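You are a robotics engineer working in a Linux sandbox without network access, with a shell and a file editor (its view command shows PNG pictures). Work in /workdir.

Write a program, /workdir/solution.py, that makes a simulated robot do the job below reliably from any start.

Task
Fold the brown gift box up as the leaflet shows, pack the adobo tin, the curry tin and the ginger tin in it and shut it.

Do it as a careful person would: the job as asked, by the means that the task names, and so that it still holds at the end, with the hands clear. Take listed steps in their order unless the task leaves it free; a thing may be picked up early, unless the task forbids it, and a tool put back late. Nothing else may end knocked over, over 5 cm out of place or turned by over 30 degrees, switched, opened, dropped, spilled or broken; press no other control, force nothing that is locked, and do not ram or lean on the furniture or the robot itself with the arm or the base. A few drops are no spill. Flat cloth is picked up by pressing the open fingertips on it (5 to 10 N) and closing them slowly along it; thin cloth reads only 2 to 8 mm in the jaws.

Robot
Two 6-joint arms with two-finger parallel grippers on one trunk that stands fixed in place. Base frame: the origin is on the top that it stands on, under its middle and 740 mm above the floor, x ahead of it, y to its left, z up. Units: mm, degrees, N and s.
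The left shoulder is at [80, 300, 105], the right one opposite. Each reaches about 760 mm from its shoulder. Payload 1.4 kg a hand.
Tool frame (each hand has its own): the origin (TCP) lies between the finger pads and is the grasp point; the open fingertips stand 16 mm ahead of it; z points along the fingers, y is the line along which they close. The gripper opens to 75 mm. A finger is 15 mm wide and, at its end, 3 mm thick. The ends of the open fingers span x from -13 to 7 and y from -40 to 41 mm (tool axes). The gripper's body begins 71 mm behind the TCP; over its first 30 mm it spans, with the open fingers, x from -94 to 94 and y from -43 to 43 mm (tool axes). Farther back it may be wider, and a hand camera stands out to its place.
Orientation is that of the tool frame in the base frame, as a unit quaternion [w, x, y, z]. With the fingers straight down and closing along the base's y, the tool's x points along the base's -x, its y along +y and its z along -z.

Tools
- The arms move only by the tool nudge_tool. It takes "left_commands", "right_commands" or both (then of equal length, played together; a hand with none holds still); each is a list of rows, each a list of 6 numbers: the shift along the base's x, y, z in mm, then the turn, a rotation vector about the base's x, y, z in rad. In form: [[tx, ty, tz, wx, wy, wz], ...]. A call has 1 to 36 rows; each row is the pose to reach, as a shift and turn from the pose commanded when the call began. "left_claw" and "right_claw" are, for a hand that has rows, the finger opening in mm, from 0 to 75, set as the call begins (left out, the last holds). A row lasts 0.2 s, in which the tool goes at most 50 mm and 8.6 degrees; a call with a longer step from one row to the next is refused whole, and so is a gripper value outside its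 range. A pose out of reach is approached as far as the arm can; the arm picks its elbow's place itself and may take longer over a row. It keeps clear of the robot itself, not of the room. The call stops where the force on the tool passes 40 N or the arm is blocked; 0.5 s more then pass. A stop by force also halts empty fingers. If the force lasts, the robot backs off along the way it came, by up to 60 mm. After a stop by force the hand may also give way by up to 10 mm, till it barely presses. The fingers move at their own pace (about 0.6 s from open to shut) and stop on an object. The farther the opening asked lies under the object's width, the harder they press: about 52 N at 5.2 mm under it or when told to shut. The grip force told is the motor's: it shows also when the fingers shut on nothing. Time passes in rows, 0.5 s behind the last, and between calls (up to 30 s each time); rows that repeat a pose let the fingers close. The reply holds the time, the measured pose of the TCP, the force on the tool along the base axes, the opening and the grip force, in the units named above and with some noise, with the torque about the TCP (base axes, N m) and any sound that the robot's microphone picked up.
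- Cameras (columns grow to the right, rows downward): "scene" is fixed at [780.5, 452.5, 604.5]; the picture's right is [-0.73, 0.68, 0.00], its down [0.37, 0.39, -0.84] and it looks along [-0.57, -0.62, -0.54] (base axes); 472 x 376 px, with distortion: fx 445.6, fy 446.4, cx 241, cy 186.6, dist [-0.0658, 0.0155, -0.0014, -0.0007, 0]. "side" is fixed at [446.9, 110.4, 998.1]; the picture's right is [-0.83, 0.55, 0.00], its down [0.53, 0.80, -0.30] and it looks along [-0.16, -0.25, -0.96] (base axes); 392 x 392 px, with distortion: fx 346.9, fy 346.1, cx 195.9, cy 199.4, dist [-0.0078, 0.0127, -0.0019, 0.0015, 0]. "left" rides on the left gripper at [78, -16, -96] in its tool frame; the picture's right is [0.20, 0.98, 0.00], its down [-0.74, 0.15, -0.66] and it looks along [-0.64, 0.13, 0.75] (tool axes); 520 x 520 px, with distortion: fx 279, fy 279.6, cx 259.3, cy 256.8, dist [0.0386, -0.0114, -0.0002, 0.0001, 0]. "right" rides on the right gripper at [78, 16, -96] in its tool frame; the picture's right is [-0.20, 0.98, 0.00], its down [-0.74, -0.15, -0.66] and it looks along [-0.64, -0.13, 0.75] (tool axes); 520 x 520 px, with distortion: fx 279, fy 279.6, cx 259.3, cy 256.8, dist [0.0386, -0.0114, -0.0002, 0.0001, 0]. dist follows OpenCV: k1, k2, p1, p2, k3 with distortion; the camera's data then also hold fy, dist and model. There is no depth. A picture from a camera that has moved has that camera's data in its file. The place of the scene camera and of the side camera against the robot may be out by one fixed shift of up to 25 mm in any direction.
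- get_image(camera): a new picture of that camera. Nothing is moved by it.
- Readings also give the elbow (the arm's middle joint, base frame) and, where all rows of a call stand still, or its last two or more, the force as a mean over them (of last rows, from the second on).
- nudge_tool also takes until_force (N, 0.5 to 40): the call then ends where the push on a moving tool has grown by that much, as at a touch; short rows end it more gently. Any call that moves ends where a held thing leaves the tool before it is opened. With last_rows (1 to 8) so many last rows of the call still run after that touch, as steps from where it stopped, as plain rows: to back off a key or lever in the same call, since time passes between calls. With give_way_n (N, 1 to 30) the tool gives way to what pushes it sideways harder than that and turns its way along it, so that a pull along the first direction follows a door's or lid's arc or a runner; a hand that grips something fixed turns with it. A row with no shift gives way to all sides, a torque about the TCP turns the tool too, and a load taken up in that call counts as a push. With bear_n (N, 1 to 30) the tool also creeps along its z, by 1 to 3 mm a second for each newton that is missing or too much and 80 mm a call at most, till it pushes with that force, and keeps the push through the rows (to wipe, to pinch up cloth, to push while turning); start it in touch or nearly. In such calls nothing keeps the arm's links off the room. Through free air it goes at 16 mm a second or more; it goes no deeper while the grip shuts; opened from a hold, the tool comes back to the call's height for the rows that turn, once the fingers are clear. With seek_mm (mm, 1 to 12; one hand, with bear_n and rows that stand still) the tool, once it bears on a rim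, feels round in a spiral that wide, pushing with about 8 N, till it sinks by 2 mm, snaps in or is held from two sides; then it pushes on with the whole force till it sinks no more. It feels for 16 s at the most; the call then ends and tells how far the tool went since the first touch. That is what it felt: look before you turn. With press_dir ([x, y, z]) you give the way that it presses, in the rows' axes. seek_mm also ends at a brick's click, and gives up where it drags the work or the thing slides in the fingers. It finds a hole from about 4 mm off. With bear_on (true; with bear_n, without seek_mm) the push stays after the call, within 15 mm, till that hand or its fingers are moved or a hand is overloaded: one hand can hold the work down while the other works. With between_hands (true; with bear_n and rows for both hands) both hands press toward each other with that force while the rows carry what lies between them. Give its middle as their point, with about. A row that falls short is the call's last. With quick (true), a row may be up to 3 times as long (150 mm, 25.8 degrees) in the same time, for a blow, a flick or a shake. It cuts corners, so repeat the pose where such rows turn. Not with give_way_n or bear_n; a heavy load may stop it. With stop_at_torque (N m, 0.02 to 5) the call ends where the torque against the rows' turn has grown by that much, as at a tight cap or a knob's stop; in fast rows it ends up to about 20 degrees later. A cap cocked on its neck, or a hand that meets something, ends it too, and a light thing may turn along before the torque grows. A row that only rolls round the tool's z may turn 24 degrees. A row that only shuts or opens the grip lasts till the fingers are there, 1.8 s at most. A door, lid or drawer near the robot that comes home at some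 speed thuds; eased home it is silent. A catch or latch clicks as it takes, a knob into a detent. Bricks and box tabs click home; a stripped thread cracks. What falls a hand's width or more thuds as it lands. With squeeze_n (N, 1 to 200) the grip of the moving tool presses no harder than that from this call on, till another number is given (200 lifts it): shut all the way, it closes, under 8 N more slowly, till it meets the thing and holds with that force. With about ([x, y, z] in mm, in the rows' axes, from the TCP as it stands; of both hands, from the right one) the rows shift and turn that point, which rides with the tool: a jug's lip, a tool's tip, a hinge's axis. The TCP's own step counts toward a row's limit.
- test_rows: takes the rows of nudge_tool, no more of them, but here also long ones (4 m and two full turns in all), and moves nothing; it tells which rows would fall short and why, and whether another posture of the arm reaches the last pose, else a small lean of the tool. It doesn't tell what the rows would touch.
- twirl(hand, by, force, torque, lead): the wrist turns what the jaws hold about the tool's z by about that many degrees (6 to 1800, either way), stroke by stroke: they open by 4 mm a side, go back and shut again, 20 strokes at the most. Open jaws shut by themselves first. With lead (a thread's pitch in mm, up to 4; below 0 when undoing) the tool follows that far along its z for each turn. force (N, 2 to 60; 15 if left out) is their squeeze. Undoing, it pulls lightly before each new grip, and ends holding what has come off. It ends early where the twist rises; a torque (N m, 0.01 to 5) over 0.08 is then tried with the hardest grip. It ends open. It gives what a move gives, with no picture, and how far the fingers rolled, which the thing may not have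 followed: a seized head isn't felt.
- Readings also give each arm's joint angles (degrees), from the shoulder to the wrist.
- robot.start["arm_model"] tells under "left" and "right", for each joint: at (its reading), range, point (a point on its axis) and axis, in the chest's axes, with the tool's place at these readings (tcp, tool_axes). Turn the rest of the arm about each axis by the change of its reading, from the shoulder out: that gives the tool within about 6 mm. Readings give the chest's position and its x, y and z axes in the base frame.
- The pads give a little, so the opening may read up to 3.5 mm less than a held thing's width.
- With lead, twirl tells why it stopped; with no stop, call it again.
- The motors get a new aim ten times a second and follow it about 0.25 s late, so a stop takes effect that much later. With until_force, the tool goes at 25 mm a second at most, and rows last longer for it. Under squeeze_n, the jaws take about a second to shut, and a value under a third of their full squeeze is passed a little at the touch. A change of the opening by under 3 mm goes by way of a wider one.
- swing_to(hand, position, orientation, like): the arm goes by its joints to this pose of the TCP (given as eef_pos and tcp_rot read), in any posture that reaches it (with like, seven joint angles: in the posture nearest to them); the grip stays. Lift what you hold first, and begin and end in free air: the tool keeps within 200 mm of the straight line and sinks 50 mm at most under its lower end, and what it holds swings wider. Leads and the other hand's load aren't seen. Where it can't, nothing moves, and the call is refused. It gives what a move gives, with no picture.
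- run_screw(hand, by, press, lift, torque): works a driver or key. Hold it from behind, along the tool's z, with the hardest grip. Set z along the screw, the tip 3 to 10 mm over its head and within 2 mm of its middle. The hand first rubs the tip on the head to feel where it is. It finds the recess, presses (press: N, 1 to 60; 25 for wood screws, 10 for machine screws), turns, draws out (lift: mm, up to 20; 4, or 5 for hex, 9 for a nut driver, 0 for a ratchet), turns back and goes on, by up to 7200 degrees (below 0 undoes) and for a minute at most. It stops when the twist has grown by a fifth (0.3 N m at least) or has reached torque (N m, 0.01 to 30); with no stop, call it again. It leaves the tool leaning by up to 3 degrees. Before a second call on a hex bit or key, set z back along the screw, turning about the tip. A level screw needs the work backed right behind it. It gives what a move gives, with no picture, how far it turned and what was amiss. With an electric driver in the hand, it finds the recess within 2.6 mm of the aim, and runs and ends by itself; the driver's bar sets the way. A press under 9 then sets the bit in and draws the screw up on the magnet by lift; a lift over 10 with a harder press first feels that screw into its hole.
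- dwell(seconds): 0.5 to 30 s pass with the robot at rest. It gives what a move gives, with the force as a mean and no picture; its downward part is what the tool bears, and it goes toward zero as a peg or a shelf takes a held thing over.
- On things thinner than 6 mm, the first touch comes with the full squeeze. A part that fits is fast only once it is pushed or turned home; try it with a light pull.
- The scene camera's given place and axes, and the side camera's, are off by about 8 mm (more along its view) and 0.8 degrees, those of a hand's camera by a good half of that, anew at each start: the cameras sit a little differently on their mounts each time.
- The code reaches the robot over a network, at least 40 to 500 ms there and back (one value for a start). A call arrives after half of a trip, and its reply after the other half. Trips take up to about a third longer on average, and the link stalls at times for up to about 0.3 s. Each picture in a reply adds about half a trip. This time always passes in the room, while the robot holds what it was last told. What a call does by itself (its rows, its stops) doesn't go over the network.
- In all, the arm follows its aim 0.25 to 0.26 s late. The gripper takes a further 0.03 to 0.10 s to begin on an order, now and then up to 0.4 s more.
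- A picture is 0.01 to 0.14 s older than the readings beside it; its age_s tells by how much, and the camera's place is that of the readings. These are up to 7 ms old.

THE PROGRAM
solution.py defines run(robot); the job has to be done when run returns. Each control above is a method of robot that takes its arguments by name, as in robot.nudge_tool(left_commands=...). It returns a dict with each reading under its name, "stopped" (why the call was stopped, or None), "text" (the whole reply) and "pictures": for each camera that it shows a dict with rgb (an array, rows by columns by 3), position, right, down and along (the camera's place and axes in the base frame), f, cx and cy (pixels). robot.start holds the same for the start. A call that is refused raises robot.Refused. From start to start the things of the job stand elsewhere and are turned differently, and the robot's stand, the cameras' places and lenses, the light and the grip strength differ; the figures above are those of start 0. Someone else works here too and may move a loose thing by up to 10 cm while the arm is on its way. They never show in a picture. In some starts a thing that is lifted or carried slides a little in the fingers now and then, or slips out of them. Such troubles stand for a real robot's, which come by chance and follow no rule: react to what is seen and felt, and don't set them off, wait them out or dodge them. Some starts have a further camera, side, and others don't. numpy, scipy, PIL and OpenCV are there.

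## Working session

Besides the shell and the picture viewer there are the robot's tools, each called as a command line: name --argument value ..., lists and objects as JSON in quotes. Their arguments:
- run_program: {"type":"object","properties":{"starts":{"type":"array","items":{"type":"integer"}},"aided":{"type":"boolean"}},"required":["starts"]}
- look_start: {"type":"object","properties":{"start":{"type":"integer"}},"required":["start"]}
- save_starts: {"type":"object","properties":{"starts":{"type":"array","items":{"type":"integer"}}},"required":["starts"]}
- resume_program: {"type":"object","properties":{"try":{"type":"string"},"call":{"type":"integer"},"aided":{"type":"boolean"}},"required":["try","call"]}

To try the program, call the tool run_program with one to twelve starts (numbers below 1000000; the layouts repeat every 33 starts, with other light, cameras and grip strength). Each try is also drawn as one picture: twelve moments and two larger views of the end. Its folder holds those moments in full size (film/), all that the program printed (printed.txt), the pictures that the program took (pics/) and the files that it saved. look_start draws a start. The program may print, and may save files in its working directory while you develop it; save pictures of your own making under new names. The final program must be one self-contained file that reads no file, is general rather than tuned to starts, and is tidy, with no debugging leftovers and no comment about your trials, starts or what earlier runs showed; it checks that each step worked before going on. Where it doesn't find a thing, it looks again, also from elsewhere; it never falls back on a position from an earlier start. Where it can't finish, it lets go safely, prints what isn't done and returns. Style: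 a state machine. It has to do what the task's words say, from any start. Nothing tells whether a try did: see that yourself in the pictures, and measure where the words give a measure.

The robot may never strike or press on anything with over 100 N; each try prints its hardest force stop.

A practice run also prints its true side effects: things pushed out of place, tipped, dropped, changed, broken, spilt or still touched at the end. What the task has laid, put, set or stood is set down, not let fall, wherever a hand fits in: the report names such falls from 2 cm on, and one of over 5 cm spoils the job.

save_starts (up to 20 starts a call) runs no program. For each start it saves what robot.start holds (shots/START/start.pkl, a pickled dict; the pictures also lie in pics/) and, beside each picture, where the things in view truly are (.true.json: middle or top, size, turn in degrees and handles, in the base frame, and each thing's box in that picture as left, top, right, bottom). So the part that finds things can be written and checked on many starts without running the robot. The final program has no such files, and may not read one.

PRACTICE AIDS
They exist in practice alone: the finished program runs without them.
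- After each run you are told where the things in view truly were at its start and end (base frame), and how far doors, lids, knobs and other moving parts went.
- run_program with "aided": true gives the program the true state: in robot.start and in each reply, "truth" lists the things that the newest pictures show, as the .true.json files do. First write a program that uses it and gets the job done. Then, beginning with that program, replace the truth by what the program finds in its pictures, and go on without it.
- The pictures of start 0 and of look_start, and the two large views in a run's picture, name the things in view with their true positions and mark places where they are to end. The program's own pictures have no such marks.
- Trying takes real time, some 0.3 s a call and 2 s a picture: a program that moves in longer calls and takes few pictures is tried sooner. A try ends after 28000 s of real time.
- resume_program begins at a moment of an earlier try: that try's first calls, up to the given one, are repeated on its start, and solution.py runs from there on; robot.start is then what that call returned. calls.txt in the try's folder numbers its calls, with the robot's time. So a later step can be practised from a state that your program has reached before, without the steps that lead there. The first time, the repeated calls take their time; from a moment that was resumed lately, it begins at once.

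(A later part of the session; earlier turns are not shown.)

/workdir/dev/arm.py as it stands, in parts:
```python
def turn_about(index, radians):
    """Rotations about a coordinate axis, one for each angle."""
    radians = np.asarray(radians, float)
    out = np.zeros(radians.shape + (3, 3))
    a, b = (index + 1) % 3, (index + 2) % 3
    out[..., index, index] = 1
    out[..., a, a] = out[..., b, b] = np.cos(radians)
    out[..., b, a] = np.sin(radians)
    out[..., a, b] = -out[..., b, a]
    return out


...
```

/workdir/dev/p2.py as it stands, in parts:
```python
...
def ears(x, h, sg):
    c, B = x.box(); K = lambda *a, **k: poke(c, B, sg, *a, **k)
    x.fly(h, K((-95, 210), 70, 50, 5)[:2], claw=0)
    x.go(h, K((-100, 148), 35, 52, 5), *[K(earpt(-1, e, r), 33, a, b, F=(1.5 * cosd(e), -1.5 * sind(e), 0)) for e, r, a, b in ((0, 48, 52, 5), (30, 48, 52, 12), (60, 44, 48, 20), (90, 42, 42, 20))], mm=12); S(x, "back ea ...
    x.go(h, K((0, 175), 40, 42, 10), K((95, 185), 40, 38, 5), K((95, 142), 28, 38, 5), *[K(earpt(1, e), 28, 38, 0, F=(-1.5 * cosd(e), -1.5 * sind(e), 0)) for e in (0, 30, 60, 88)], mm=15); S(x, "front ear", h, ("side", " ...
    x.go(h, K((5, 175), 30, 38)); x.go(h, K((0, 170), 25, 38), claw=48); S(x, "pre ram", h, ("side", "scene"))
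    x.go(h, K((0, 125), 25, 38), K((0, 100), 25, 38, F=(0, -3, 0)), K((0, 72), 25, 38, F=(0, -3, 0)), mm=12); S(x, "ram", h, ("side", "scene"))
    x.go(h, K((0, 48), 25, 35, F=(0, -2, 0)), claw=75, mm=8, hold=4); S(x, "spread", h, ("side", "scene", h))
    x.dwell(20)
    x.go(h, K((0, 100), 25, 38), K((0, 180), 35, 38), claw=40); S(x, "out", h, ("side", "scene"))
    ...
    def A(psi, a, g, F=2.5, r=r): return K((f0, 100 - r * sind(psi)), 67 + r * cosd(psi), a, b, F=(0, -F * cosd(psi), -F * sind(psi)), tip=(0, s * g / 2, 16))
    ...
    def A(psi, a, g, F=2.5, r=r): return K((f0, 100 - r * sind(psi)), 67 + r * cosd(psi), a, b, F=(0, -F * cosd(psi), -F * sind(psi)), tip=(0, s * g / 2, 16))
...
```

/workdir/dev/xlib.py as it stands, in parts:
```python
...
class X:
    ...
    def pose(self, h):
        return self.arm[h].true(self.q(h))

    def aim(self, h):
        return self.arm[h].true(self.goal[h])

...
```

```bash
mkdir -p /workdir/src; cd /workdir/src
cat > a_geometry.py <<'EOF'
"""Folds the gift box, packs the three tins in it and shuts it.

The program is a state machine (Job).  It keeps one estimate (World) of the arms' true geometry, the cameras' places,
the box's pose and its crease angles, and corrects it with every picture.  Units are mm, degrees, N and N m.
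"""
import math
from typing import NamedTuple

import cv2
import numpy as np
from scipy.spatial.transform import Rotation

HANDS = ("left", "right")
SIDE = {"left": -1, "right": 1}
OTHER = {"left": "right", "right": "left"}
AHEAD, ALONG, UP = np.eye(3)
TIP = np.array([0.0, 0.0, 16.0])
TCP = np.zeros(3)


class Trouble(Exception):
    """A step did not turn out as it should."""


# ---------------------------------------------------------------------------------------------------------- geometry

def sind(degrees):
    return np.sin(np.radians(degrees))


def cosd(degrees):
    return np.cos(np.radians(degrees))


def norm(vectors):
    return np.linalg.norm(vectors, axis=-1)


def unit(vectors):
    vectors = np.asarray(vectors, float)
    return vectors / np.maximum(norm(vectors), 1e-9)[..., None]


def wrapped(degrees):
    return (degrees + 180) % 360 - 180


def turn(vector):
    """The rotation about a vector by its length in degrees."""
    return Rotation.from_rotvec(np.radians(vector)).as_matrix()


def turn_between(first, second):
    """The vector whose turn takes the first axes to the second."""
    return np.degrees(Rotation.from_matrix(second @ np.swapaxes(first, -1, -2)).as_rotvec())


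def turn_about(index, degrees):
    """Rotations about a coordinate axis, one for each angle."""
    out = np.zeros(np.shape(degrees) + (3, 3))
    a, b = (index + 1) % 3, (index + 2) % 3
    out[..., index, index] = 1
    out[..., a, a] = out[..., b, b] = cosd(degrees)
    out[..., b, a] = sind(degrees)
    out[..., a, b] = -out[..., b, a]
    return out


def tool_axes(fingers, camera):
    """The tool's orientation with its fingers along one direction and its camera side toward another."""
    z = unit(fingers)
    x = unit(camera - z * np.dot(camera, z))
    return np.column_stack([x, np.cross(z, x), z])


class Aim(NamedTuple):
    """A pose of the tool, with the force and the moment that it is to put on its fingertips' surroundings."""
    place: np.ndarray
    axes: np.ndarray
    force: np.ndarray = np.zeros(3)
    moment: np.ndarray = np.zeros(3)

    @staticmethod
    def of(point, fingers, camera, force=(0, 0, 0), moment=(0, 0, 0), held=TIP):
        """The aim that brings the tool's point `held` to `point`, where the force acts."""
        axes, force = tool_axes(fingers, np.asarray(camera, float)), np.asarray(force, float)
        return Aim(point - axes @ held, axes, force, np.cross(axes @ (held - TIP), force) / 1000 + moment)

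    @property
    def tip(self):
        return self.place + self.axes @ TIP

    def shifted(self, offset):
        return self._replace(place=self.place + offset)

    def backed(self, mm):
        return self.shifted(-self.axes[:, 2] * mm)

    def pushing(self, force=(0, 0, 0), moment=(0, 0, 0)):
        return self._replace(force=np.asarray(force, float), moment=np.asarray(moment, float))

    def turned(self, rotation, pivot):
        return self._replace(place=pivot + rotation @ (self.place - pivot), axes=rotation @ self.axes)

    def toward(self, other, share):
        place, force, moment = (a + (b - a) * share for a, b in
                                ((self.place, other.place), (self.force, other.force), (self.moment, other.moment)))
        return Aim(place, turn(turn_between(self.axes, other.axes) * share) @ self.axes, force, moment)


class Frame:
    """Coordinates (f, u, z) on the box's base: f toward its front wall, u toward one of its sides, z up.

    A pose is (x, y, yaw); an array of poses gives as many frames.  The frame of side -1 is the mirror image of that of
    side +1, so one set of aims serves both hands.
    """

    def __init__(self, pose, side=1):
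        self.pose = np.array(pose, float)
        self.side = side
        self.origin = self.pose * [1, 1, 0]
        self.axes = turn_about(2, self.pose[..., 2] - 90) * [1, side, 1]

    def point(self, local):
        return self.origin + self.axes @ np.asarray(local, float)

    def place(self, aim):
        return Aim(self.point(aim.place), self.axes @ aim.axes * [1, self.side, 1], self.axes @ aim.force,
                   self.side * self.axes @ aim.moment)

    def local(self, aim):
        return Aim((aim.place - self.origin) @ self.axes, self.axes.T @ aim.axes * [1, self.side, 1])
EOF
cat > b_arm.py <<'EOF'


# --------------------------------------------------------------------------------------------------------------- arms

class Arm:
    """Closed-form kinematics of one arm, as it is read and as it truly stands.

    The errors are: joint offsets (6), the foot's shift (3) and lean (2), the tool's shift (3), sag under gravity (4).
    """
    JOINTS = [0, 1, 3, 4, 5, 6]
    STRAIGHT = np.array([0, 0, 90, 0, 90, 0.0])
    TOOL = np.array([[0, 0, 1], [0, 1, 0], [-1, 0, 0.0]])
    ERRORS = 18

    def __init__(self, model, chest):
        at = np.array(model["at"], float)[self.JOINTS]
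        self.limits = np.array(model["range"], float)[self.JOINTS]
        points = np.vstack([np.array(model["point"], float)[self.JOINTS], model["tcp"]]) + chest
        axes = unit(np.array(model["axis"], float)[self.JOINTS])
        for i in range(6):
            step = turn(axes[i] * (self.STRAIGHT[i] - at[i]))
            points[i:] = (points[i:] - points[i]) @ step.T + points[i]
            axes[i:] = axes[i:] @ step.T
        self.sign = np.sign(axes[range(6), [2, 1, 1, 1, 2, 0]])
        self.foot = points[0] * [1, 1, 0]
        flat = (points - self.foot) * [1, 0, 1]
        wrist = np.array([flat[4, 0], 0, flat[5, 2]])
        self.shoulder = flat[1]
        self.links = np.array([flat[2] - flat[1], flat[3] - flat[2], wrist - flat[3], flat[6] - wrist])
        self.planar = self.links[:3, 0] + 1j * self.links[:3, 2]
        self.error = np.zeros(self.ERRORS)

    def loads(self, joints):
        """The torque of gravity on each joint, as a share of a usual one."""
        angles = (joints - self.STRAIGHT) * self.sign
        pitch = np.cumsum(angles[..., 1:4], axis=-1)
        upper, fore, last = np.moveaxis((self.planar * np.exp(-1j * np.radians(pitch))).real, -1, 0)
        hand = 1.1 * last + 90 * cosd(pitch[..., 2]) * cosd(angles[..., 4])
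        sideways = -sind(pitch[..., 2]) * sind(angles[..., 4])
        none = np.zeros_like(hand)
        return np.stack([none, (2.6 * upper + 1.6 * fore + hand) / 900, (1.6 * fore + hand) / 500, hand / 150, sideways, none], -1)

    def offsets(self, joints, error):
        return error[:6] + self.loads(joints) * np.r_[0, error[14:18], 0]

    def chain(self, joints, error=None):
        """The tool's place and axes, and the shoulder, elbow, forearm's end and wrist, at these joint readings."""
        error = self.error if error is None else error
        angles = (joints + self.offsets(joints, error) - self.STRAIGHT) * self.sign
        frame = turn_about(0, error[9]) @ turn_about(1, error[10]) @ turn_about(2, angles[..., 0])
        points = [self.foot + error[6:9] + frame @ self.shoulder]
        for i in range(3):
            frame = frame @ turn_about(1, angles[..., i + 1])
            points.append(points[-1] + frame @ self.links[i])
        frame = frame @ turn_about(2, angles[..., 4]) @ turn_about(0, angles[..., 5])
        axes = frame @ self.TOOL
        return points[-1] + frame @ self.links[3] + axes @ error[11:14], axes, np.stack(points, -2)

    def true(self, joints, error=None):
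        return Aim(*self.chain(joints, error)[:2])

    def read(self, joints):
        return self.true(joints, np.zeros(self.ERRORS))

    def solve(self, aim):
        """The joint readings that truly give this pose, and the room in degrees that they leave to the limits."""
        error = self.error
        lean = turn_about(0, error[9]) @ turn_about(1, error[10])
        wrist = (aim.place - aim.axes @ (error[11:14] + self.TOOL.T @ self.links[3]) - self.foot - error[6:9]) @ lean
        yaw = np.degrees(np.arctan2(wrist[..., 1], wrist[..., 0]))
        frame = turn_about(2, -yaw) @ lean.T @ aim.axes @ self.TOOL.T
        side = np.arcsin(np.clip(frame[..., 1, 0], -1, 1))
        pitch = np.arctan2(-frame[..., 2, 0], frame[..., 0, 0])
        pitch = np.where(pitch < -2, pitch + 2 * np.pi, pitch)
        roll = np.arctan2(-frame[..., 1, 2], frame[..., 1, 1])
        upper, fore, last = self.planar
        span = (np.hypot(wrist[..., 0], wrist[..., 1]) - self.shoulder[0] + 1j * (wrist[..., 2] - self.shoulder[2])
                - last * np.exp(-1j * pitch))
        cosine = (abs(span) ** 2 - abs(upper) ** 2 - abs(fore) ** 2) / (2 * abs(upper) * abs(fore))
        elbow = np.arccos(np.clip(cosine, -1, 1)) + np.angle(fore / upper)
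        lift = -np.angle(span / (upper + fore * np.exp(-1j * elbow)))
        angles = np.degrees(np.stack([np.radians(yaw), lift, elbow, pitch - lift - elbow, side, roll], -1))
        joints = angles * self.sign + self.STRAIGHT
        joints = joints - self.offsets(joints - error[:6], error)
        room = np.minimum(joints - self.limits[:, 0], self.limits[:, 1] - joints).min(-1)
        return joints, np.minimum(room, 200 * (0.97 - cosine))


class Balls(NamedTuple):
    """A shape made of spheres."""
    centres: np.ndarray
    radii: np.ndarray

    def part(self, which):
        return Balls(self.centres[..., which, :], self.radii[which])

    def joined(self, *others):
        return Balls(*(np.concatenate(parts) for parts in zip(self, *others)))

    def gap_to(self, other):
        """The least distance between the surfaces of two shapes."""
        between = norm(self.centres[..., :, None, :] - other.centres[..., None, :, :])
        return (between - self.radii[:, None] - other.radii).min((-1, -2))


# Spheres as (x, y, z, radius) in the tool's frame; a finger's y counts from its pad.
FINGER = np.array([(-1, 1, 11, 6), (-6, 2, 0, 11), (-3, 4, -17, 11), (-21, 4, -19, 11), (-4, 9, -37, 15), (-35, 9, -38, 15),
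                   (-5, 13, -55, 17), (-38, 13, -55, 17), (-72, 13, -56, 17)], float)
PALM = np.array([(x, y, -76, 21) for x in (-79, -44, -8) for y in (-26, 26)] + [(-44, y, -70, 15) for y in (-52, 52)]
                + [(-44, 0, z, 32) for z in (-110, -145, -180)], float)
STALK = np.array([(0, 0, -116, 12), (25, 5, -112, 10), (50, 10, -106, 10), (81, 16, -101, 19)], float)
FINGERS = slice(0, 2 * len(FINGER))
GRIPPER = slice(0, FINGERS.stop + len(PALM))
HAND = slice(0, GRIPPER.stop + len(STALK))
MOVING = slice(0, HAND.stop + 8)
STAND = slice(MOVING.stop + 2, None)
TRUNK = Balls(np.array([(0, 0, z) for z in range(20, 700, 45)], float), np.r_[50, np.full(15, 30.0)])


def arm_balls(arm, hand, joints, gap):
    """The arm at these joint readings as spheres, from the fingers to the foot."""
    place, axes, points = arm.chain(joints)
    finger = FINGER + [0, gap / 2, 0, 0]
    tool = np.vstack([finger, finger * [1, -1, 1, 1], PALM, STALK * [1, SIDE[hand], 1, 1]])
    shoulder, elbow, forearm, wrist = np.moveaxis(points, -2, 0)
    motor = wrist + 55 * unit(np.cross(np.cross(UP, shoulder - arm.foot), forearm - wrist)) * 0
    links = ([(wrist, 40), (motor + 0 * wrist, 36), (forearm, 42)] + [(forearm + (elbow - forearm) * t, 38) for t in (0.25, 0.5, 0.75)]
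             + [(elbow, 52), (elbow + (shoulder - elbow) * 0.25, 40)] + [(elbow + (shoulder - elbow) * t, 40) for t in (0.5, 0.75)]
             + [(shoulder, 48), (0 * shoulder + arm.foot + 20 * UP, 48)])
    centres = place[..., None, :] + tool[:, :3] @ np.swapaxes(axes, -1, -2)
    return Balls(np.concatenate([centres, np.stack([p for p, _ in links], -2)], -2), np.r_[tool[:, 3], [r for _, r in links]])
EOF
cat > c_box.py <<'EOF'


# ---------------------------------------------------------------------------------------------------------------- box

CARD = 3.0


def mirrored(half):
    return half + [(f, -u) for f, u in half[::-1]]


def blank_panels():
    """Each panel of the flat blank: its parent, a point and the direction of its crease, and its outline (f, u)."""
    ear = [(66, 100), (126.5, 100), (125, 135), (110, 160), (66, 160)]
    wing = [(-131, 92), (-131, 100), (-136, 112), (-148, 127), (-165, 140), (-185, 148), (-227, 148), (-248, 94), (-248, 92)]
    panels = {
        "base": (None, (0, 0), (0, 0), mirrored([(64, 103.3), (-64, 103.3)])),
        "front": ("base", (64, 0), (0, -1), mirrored([(117.5, 0.1), (120.7, 7.8), (128.5, 11), (128.5, 100), (64, 100)])),
        "back": ("base", (-64, 0), (0, 1), mirrored([(-64, 100), (-129, 100)])),
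        "lid": ("back", (-129, 0), (0, 1), mirrored([(-129, 92), (-254.3, 92)])),
        "flap": ("lid", (-254.3, 0), (0, 1), mirrored([(-254.3, 88), (-294, 88), (-306, 83), (-312, 70)])),
    }
    for side, sign in SIDE.items():
        for name, parent, crease, outline in (
                ("front ear", "front", 100, ear),
                ("back ear", "back", 100, [(-f, u) for f, u in ear]),
                ("outer", "base", 103.3, [(64, 103.3), (64, 168.4), (-64, 168.4), (-64, 103.3)]),
                ("top", side + " outer", 168.4, [(64, 168.4), (64, 175.2), (-64, 175.2), (-64, 168.4)]),
                ("inner", side + " top", 175.2, [(60, 175.2), (60, 236), (-60, 236), (-60, 175.2)]),
                ("wing", "lid", 92, wing)):
            panels[f"{side} {name}"] = (parent, (0, sign * crease), (sign, 0), [(f, sign * u) for f, u in outline])
    return panels


PANELS = blank_panels()
NAMES = list(PANELS)
SLOTS = [[(f + a, u + b) for a, b in ((13, 2), (13, -2), (-13, -2), (-13, 2))] for f in (-32, 32) for u in (-96, 96)]


def anticlockwise(outline):
    outline = np.array(outline, np.float32)
    return outline.astype(float)[::1 if cv2.contourArea(outline, True) > 0 else -1]


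def sides_of(outline):
    """The start, end and right-hand normal of each side of a polygon."""
    ends = np.roll(outline, -1, axis=0)
    return zip(outline, ends, unit((ends - outline)[:, ::-1] * [1, -1]))


def panel_bounds():
    """Half planes (normal, offset) that enclose each panel, the same number for all."""
    hulls = [anticlockwise(cv2.convexHull(np.array(outline, np.float32))[:, 0]) for *_, outline in PANELS.values()]
    most = max(len(hull) for hull in hulls)
    return np.array([np.resize([(*normal, -normal @ start) for start, _, normal in sides_of(hull)], (most, 3)) for hull in hulls])


def rim_points(step=6):
    """Points along all outlines: (f, u), the outward normal, the panel's number and the number of the straight edge."""
    outlines = [(i, anticlockwise(PANELS[name][3])) for i, name in enumerate(NAMES)] + [(0, anticlockwise(s)[::-1]) for s in SLOTS]
    sides = [(panel, *side) for panel, outline in outlines for side in sides_of(outline) if norm(side[1] - side[0]) > step]
    rows = np.array([(*(start + (end - start) * share), *normal, panel, edge)
                     for edge, (panel, start, end, normal) in enumerate(sides)
                     for count in [int(norm(end - start) / step)] for share in (np.arange(count) + 0.5) / count])
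    return rows[:, :2], rows[:, 2:4], rows[:, 4].astype(int), rows[:, 5].astype(int)


def lineage(name):
    return {name} | lineage(PANELS[name][0]) if name else set()


BOUNDS = panel_bounds()
RIM, RIM_NORMAL, RIM_PANEL, RIM_EDGE = rim_points()
PIVOTS = np.array([(*pivot, CARD / 2) for _, pivot, _, _ in PANELS.values()])
CREASES = np.array([(*direction, 0) for _, _, direction, _ in PANELS.values()], float)
MOVED_BY = np.array([[crease in lineage(name) for crease in NAMES] for name in NAMES])


class Box:
    """The box's panels in space, for a pose (x, y, yaw, z, tilt about x, tilt about y) and the crease angles."""

    def __init__(self, pose, angles):
        self.centre = np.array([pose[0], pose[1], pose[3]])
        turns, shifts = [turn([pose[4], pose[5], 0]) @ Frame(pose[:3]).axes], [self.centre]
        for name, own, pivot in list(zip(NAMES, turn(CREASES * angles[:, None]), PIVOTS))[1:]:
            parent = NAMES.index(PANELS[name][0])
            turns.append(turns[parent] @ own)
            shifts.append(turns[parent] @ (pivot - own @ pivot) + shifts[parent])
        self.turns, self.shifts = np.array(turns), np.array(shifts)

    def points(self, panels, flat):
        """Where points of the flat blank, each on one of these panels, are now."""
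        return np.einsum("nij,nj->ni", self.turns[panels], flat) + self.shifts[panels]

    def local(self, points):
        """The points in each panel's coordinates, with heights from the middle of the card: (panel, point, 3)."""
        return (np.reshape(points, (1, -1, 3)) - self.shifts[:, None]) @ self.turns - CARD / 2 * UP

    @staticmethod
    def outside(local):
        return (local[..., :2] @ np.swapaxes(BOUNDS[..., :2], 1, 2) + BOUNDS[:, None, :, 2]).max(-1)

    def gap_to(self, balls):
        local = self.local(balls.centres)
        away = np.hypot(np.maximum(self.outside(local), 0), local[..., 2]).min(0) - CARD / 2
        return (away.reshape(balls.centres.shape[:-1]) - balls.radii).min(-1)

    def hits(self, eye, points, margin=0.0):
        """How far behind each point the line of sight through it meets each panel; infinite where it misses."""
        start, ends = self.local(eye), self.local(points)
        share = start[..., 2] / (start[..., 2] - ends[..., 2] + 1e-9)
        met = (share > 0) & (self.outside(start + (ends - start) * share[..., None]) < margin)
        return np.where(met, (share - 1) * norm(points - eye), np.inf)

    def motions(self, panels, points):
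        """How the points move for a unit change of each pose value and crease angle: (point, value, 3)."""
        every = np.arange(len(NAMES))
        axes = np.vstack([UP, AHEAD, ALONG, np.einsum("nij,nj->ni", self.turns, CREASES)])
        pivots = np.vstack([np.tile(self.centre, (3, 1)), self.points(every, PIVOTS)])
        moved = np.c_[np.ones((len(points), 3)), MOVED_BY[panels]]
        swings = np.radians(np.cross(axes, points[:, None] - pivots)) * moved[..., None]
        shifts = np.tile(np.eye(3), (len(points), 1, 1))
        return np.concatenate([shifts[:, :2], swings[:, :1], shifts[:, 2:], swings[:, 1:]], axis=1)
EOF
cd /workdir; python3 - <<'EOF'
exec(open('src/a_geometry.py').read()+open('src/b_arm.py').read()+open('src/c_box.py').read())
import pickle
np.set_printoptions(suppress=True,precision=1,linewidth=160)
d=pickle.load(open('shots/0/start.pkl','rb')); A=Arm(d['arm_model']['right'],np.array([0,0,105.])); print(A.links,A.shoulder,A.sign,A.foot)
q=np.array(d['right_joint angles'])[A.JOINTS]; print(A.chain(q)[2],A.loads(q),len(RIM),BOUNDS.shape)
print(np.array(d['arm_model']['right']['point'])+[0,0,105])
EOF
```

```text
[[ -0.    0.  264.1]
 [245.    0.   59.9]
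 [ 73.9   0.    0. ]
 [166.3   0.  -44. ]] [ 20.   0. 105.] [ 1.  1.  1.  1. -1.  1.] [  60. -300.    0.]
[[  80.  -299.8  105. ]
 [ 193.7 -298.8  343.4]
 [ 445.  -296.6  364.2]
 [ 444.3 -296.6  290.3]] [ 0.   0.8  0.8 -0.  -0.   0. ] 1055 (17, 9, 3)
[[  60.  -300.    64.1]
 [  80.  -299.8  105. ]
 [  80.  -299.8  105. ]
 [ 193.8 -298.8  343.3]
 [ 445.1 -296.6  364.1]
 [ 483.9 -296.3  289.8]
 [ 444.1 -296.2  254.9]]
```

```bash
cd /workdir; ls; ls src dev tmp | head -150
```

```text
dev
pics
runs
shots
solution.py
src
start0
tmp
dev:
all.py
arm.py
base.py
box.py
cam.py
clash.py
dry.py
e1.py
e10.py
e11.py
e12.py
e13.py
e14.py
e15.py
e16.py
e17.py
e18.py
e19.py
e2.py
e20.py
e21.py
e22.py
e23.py
e24.py
e25.py
e26.py
e27.py
e28.py
e29.py
e3.py
e30.py
e31.py
e32.py
e33.py
e34.py
e35.py
e36.py
e37.py
e38.py
e39.py
e4.py
e40.py
e41.py
e42.py
e43.py
e44.py
e45.py
e46.py
e5.py
e6.py
e7.py
e8.py
e9.py
kin.py
mk.sh
mont.py
off.py
out.sh
p1.py
p2.py
p3.py
pr.sh
rs.sh
scan.py
xlib.py

src:
a_geometry.py
b_arm.py
c_box.py

tmp:
a.png
an1.py
an2.py
an3.py
b.png
band.py
c1.py
fit0.pkl
fit0.py
fit1.pkl
fit1.py
fit2.py
free.py
go.py
lag.npy
lag.py
lay.py
m_scene0.png
m_scene1.png
m_side0.png
m_side1.png
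off.py
reach.py
s1.py
s10.py
s11.py
s12.py
s13.py
s2.py
s3.py
s4.py
s5.py
s6.py
s7.py
s8.py
s9.py
stiff.py
top.py
up.py
```

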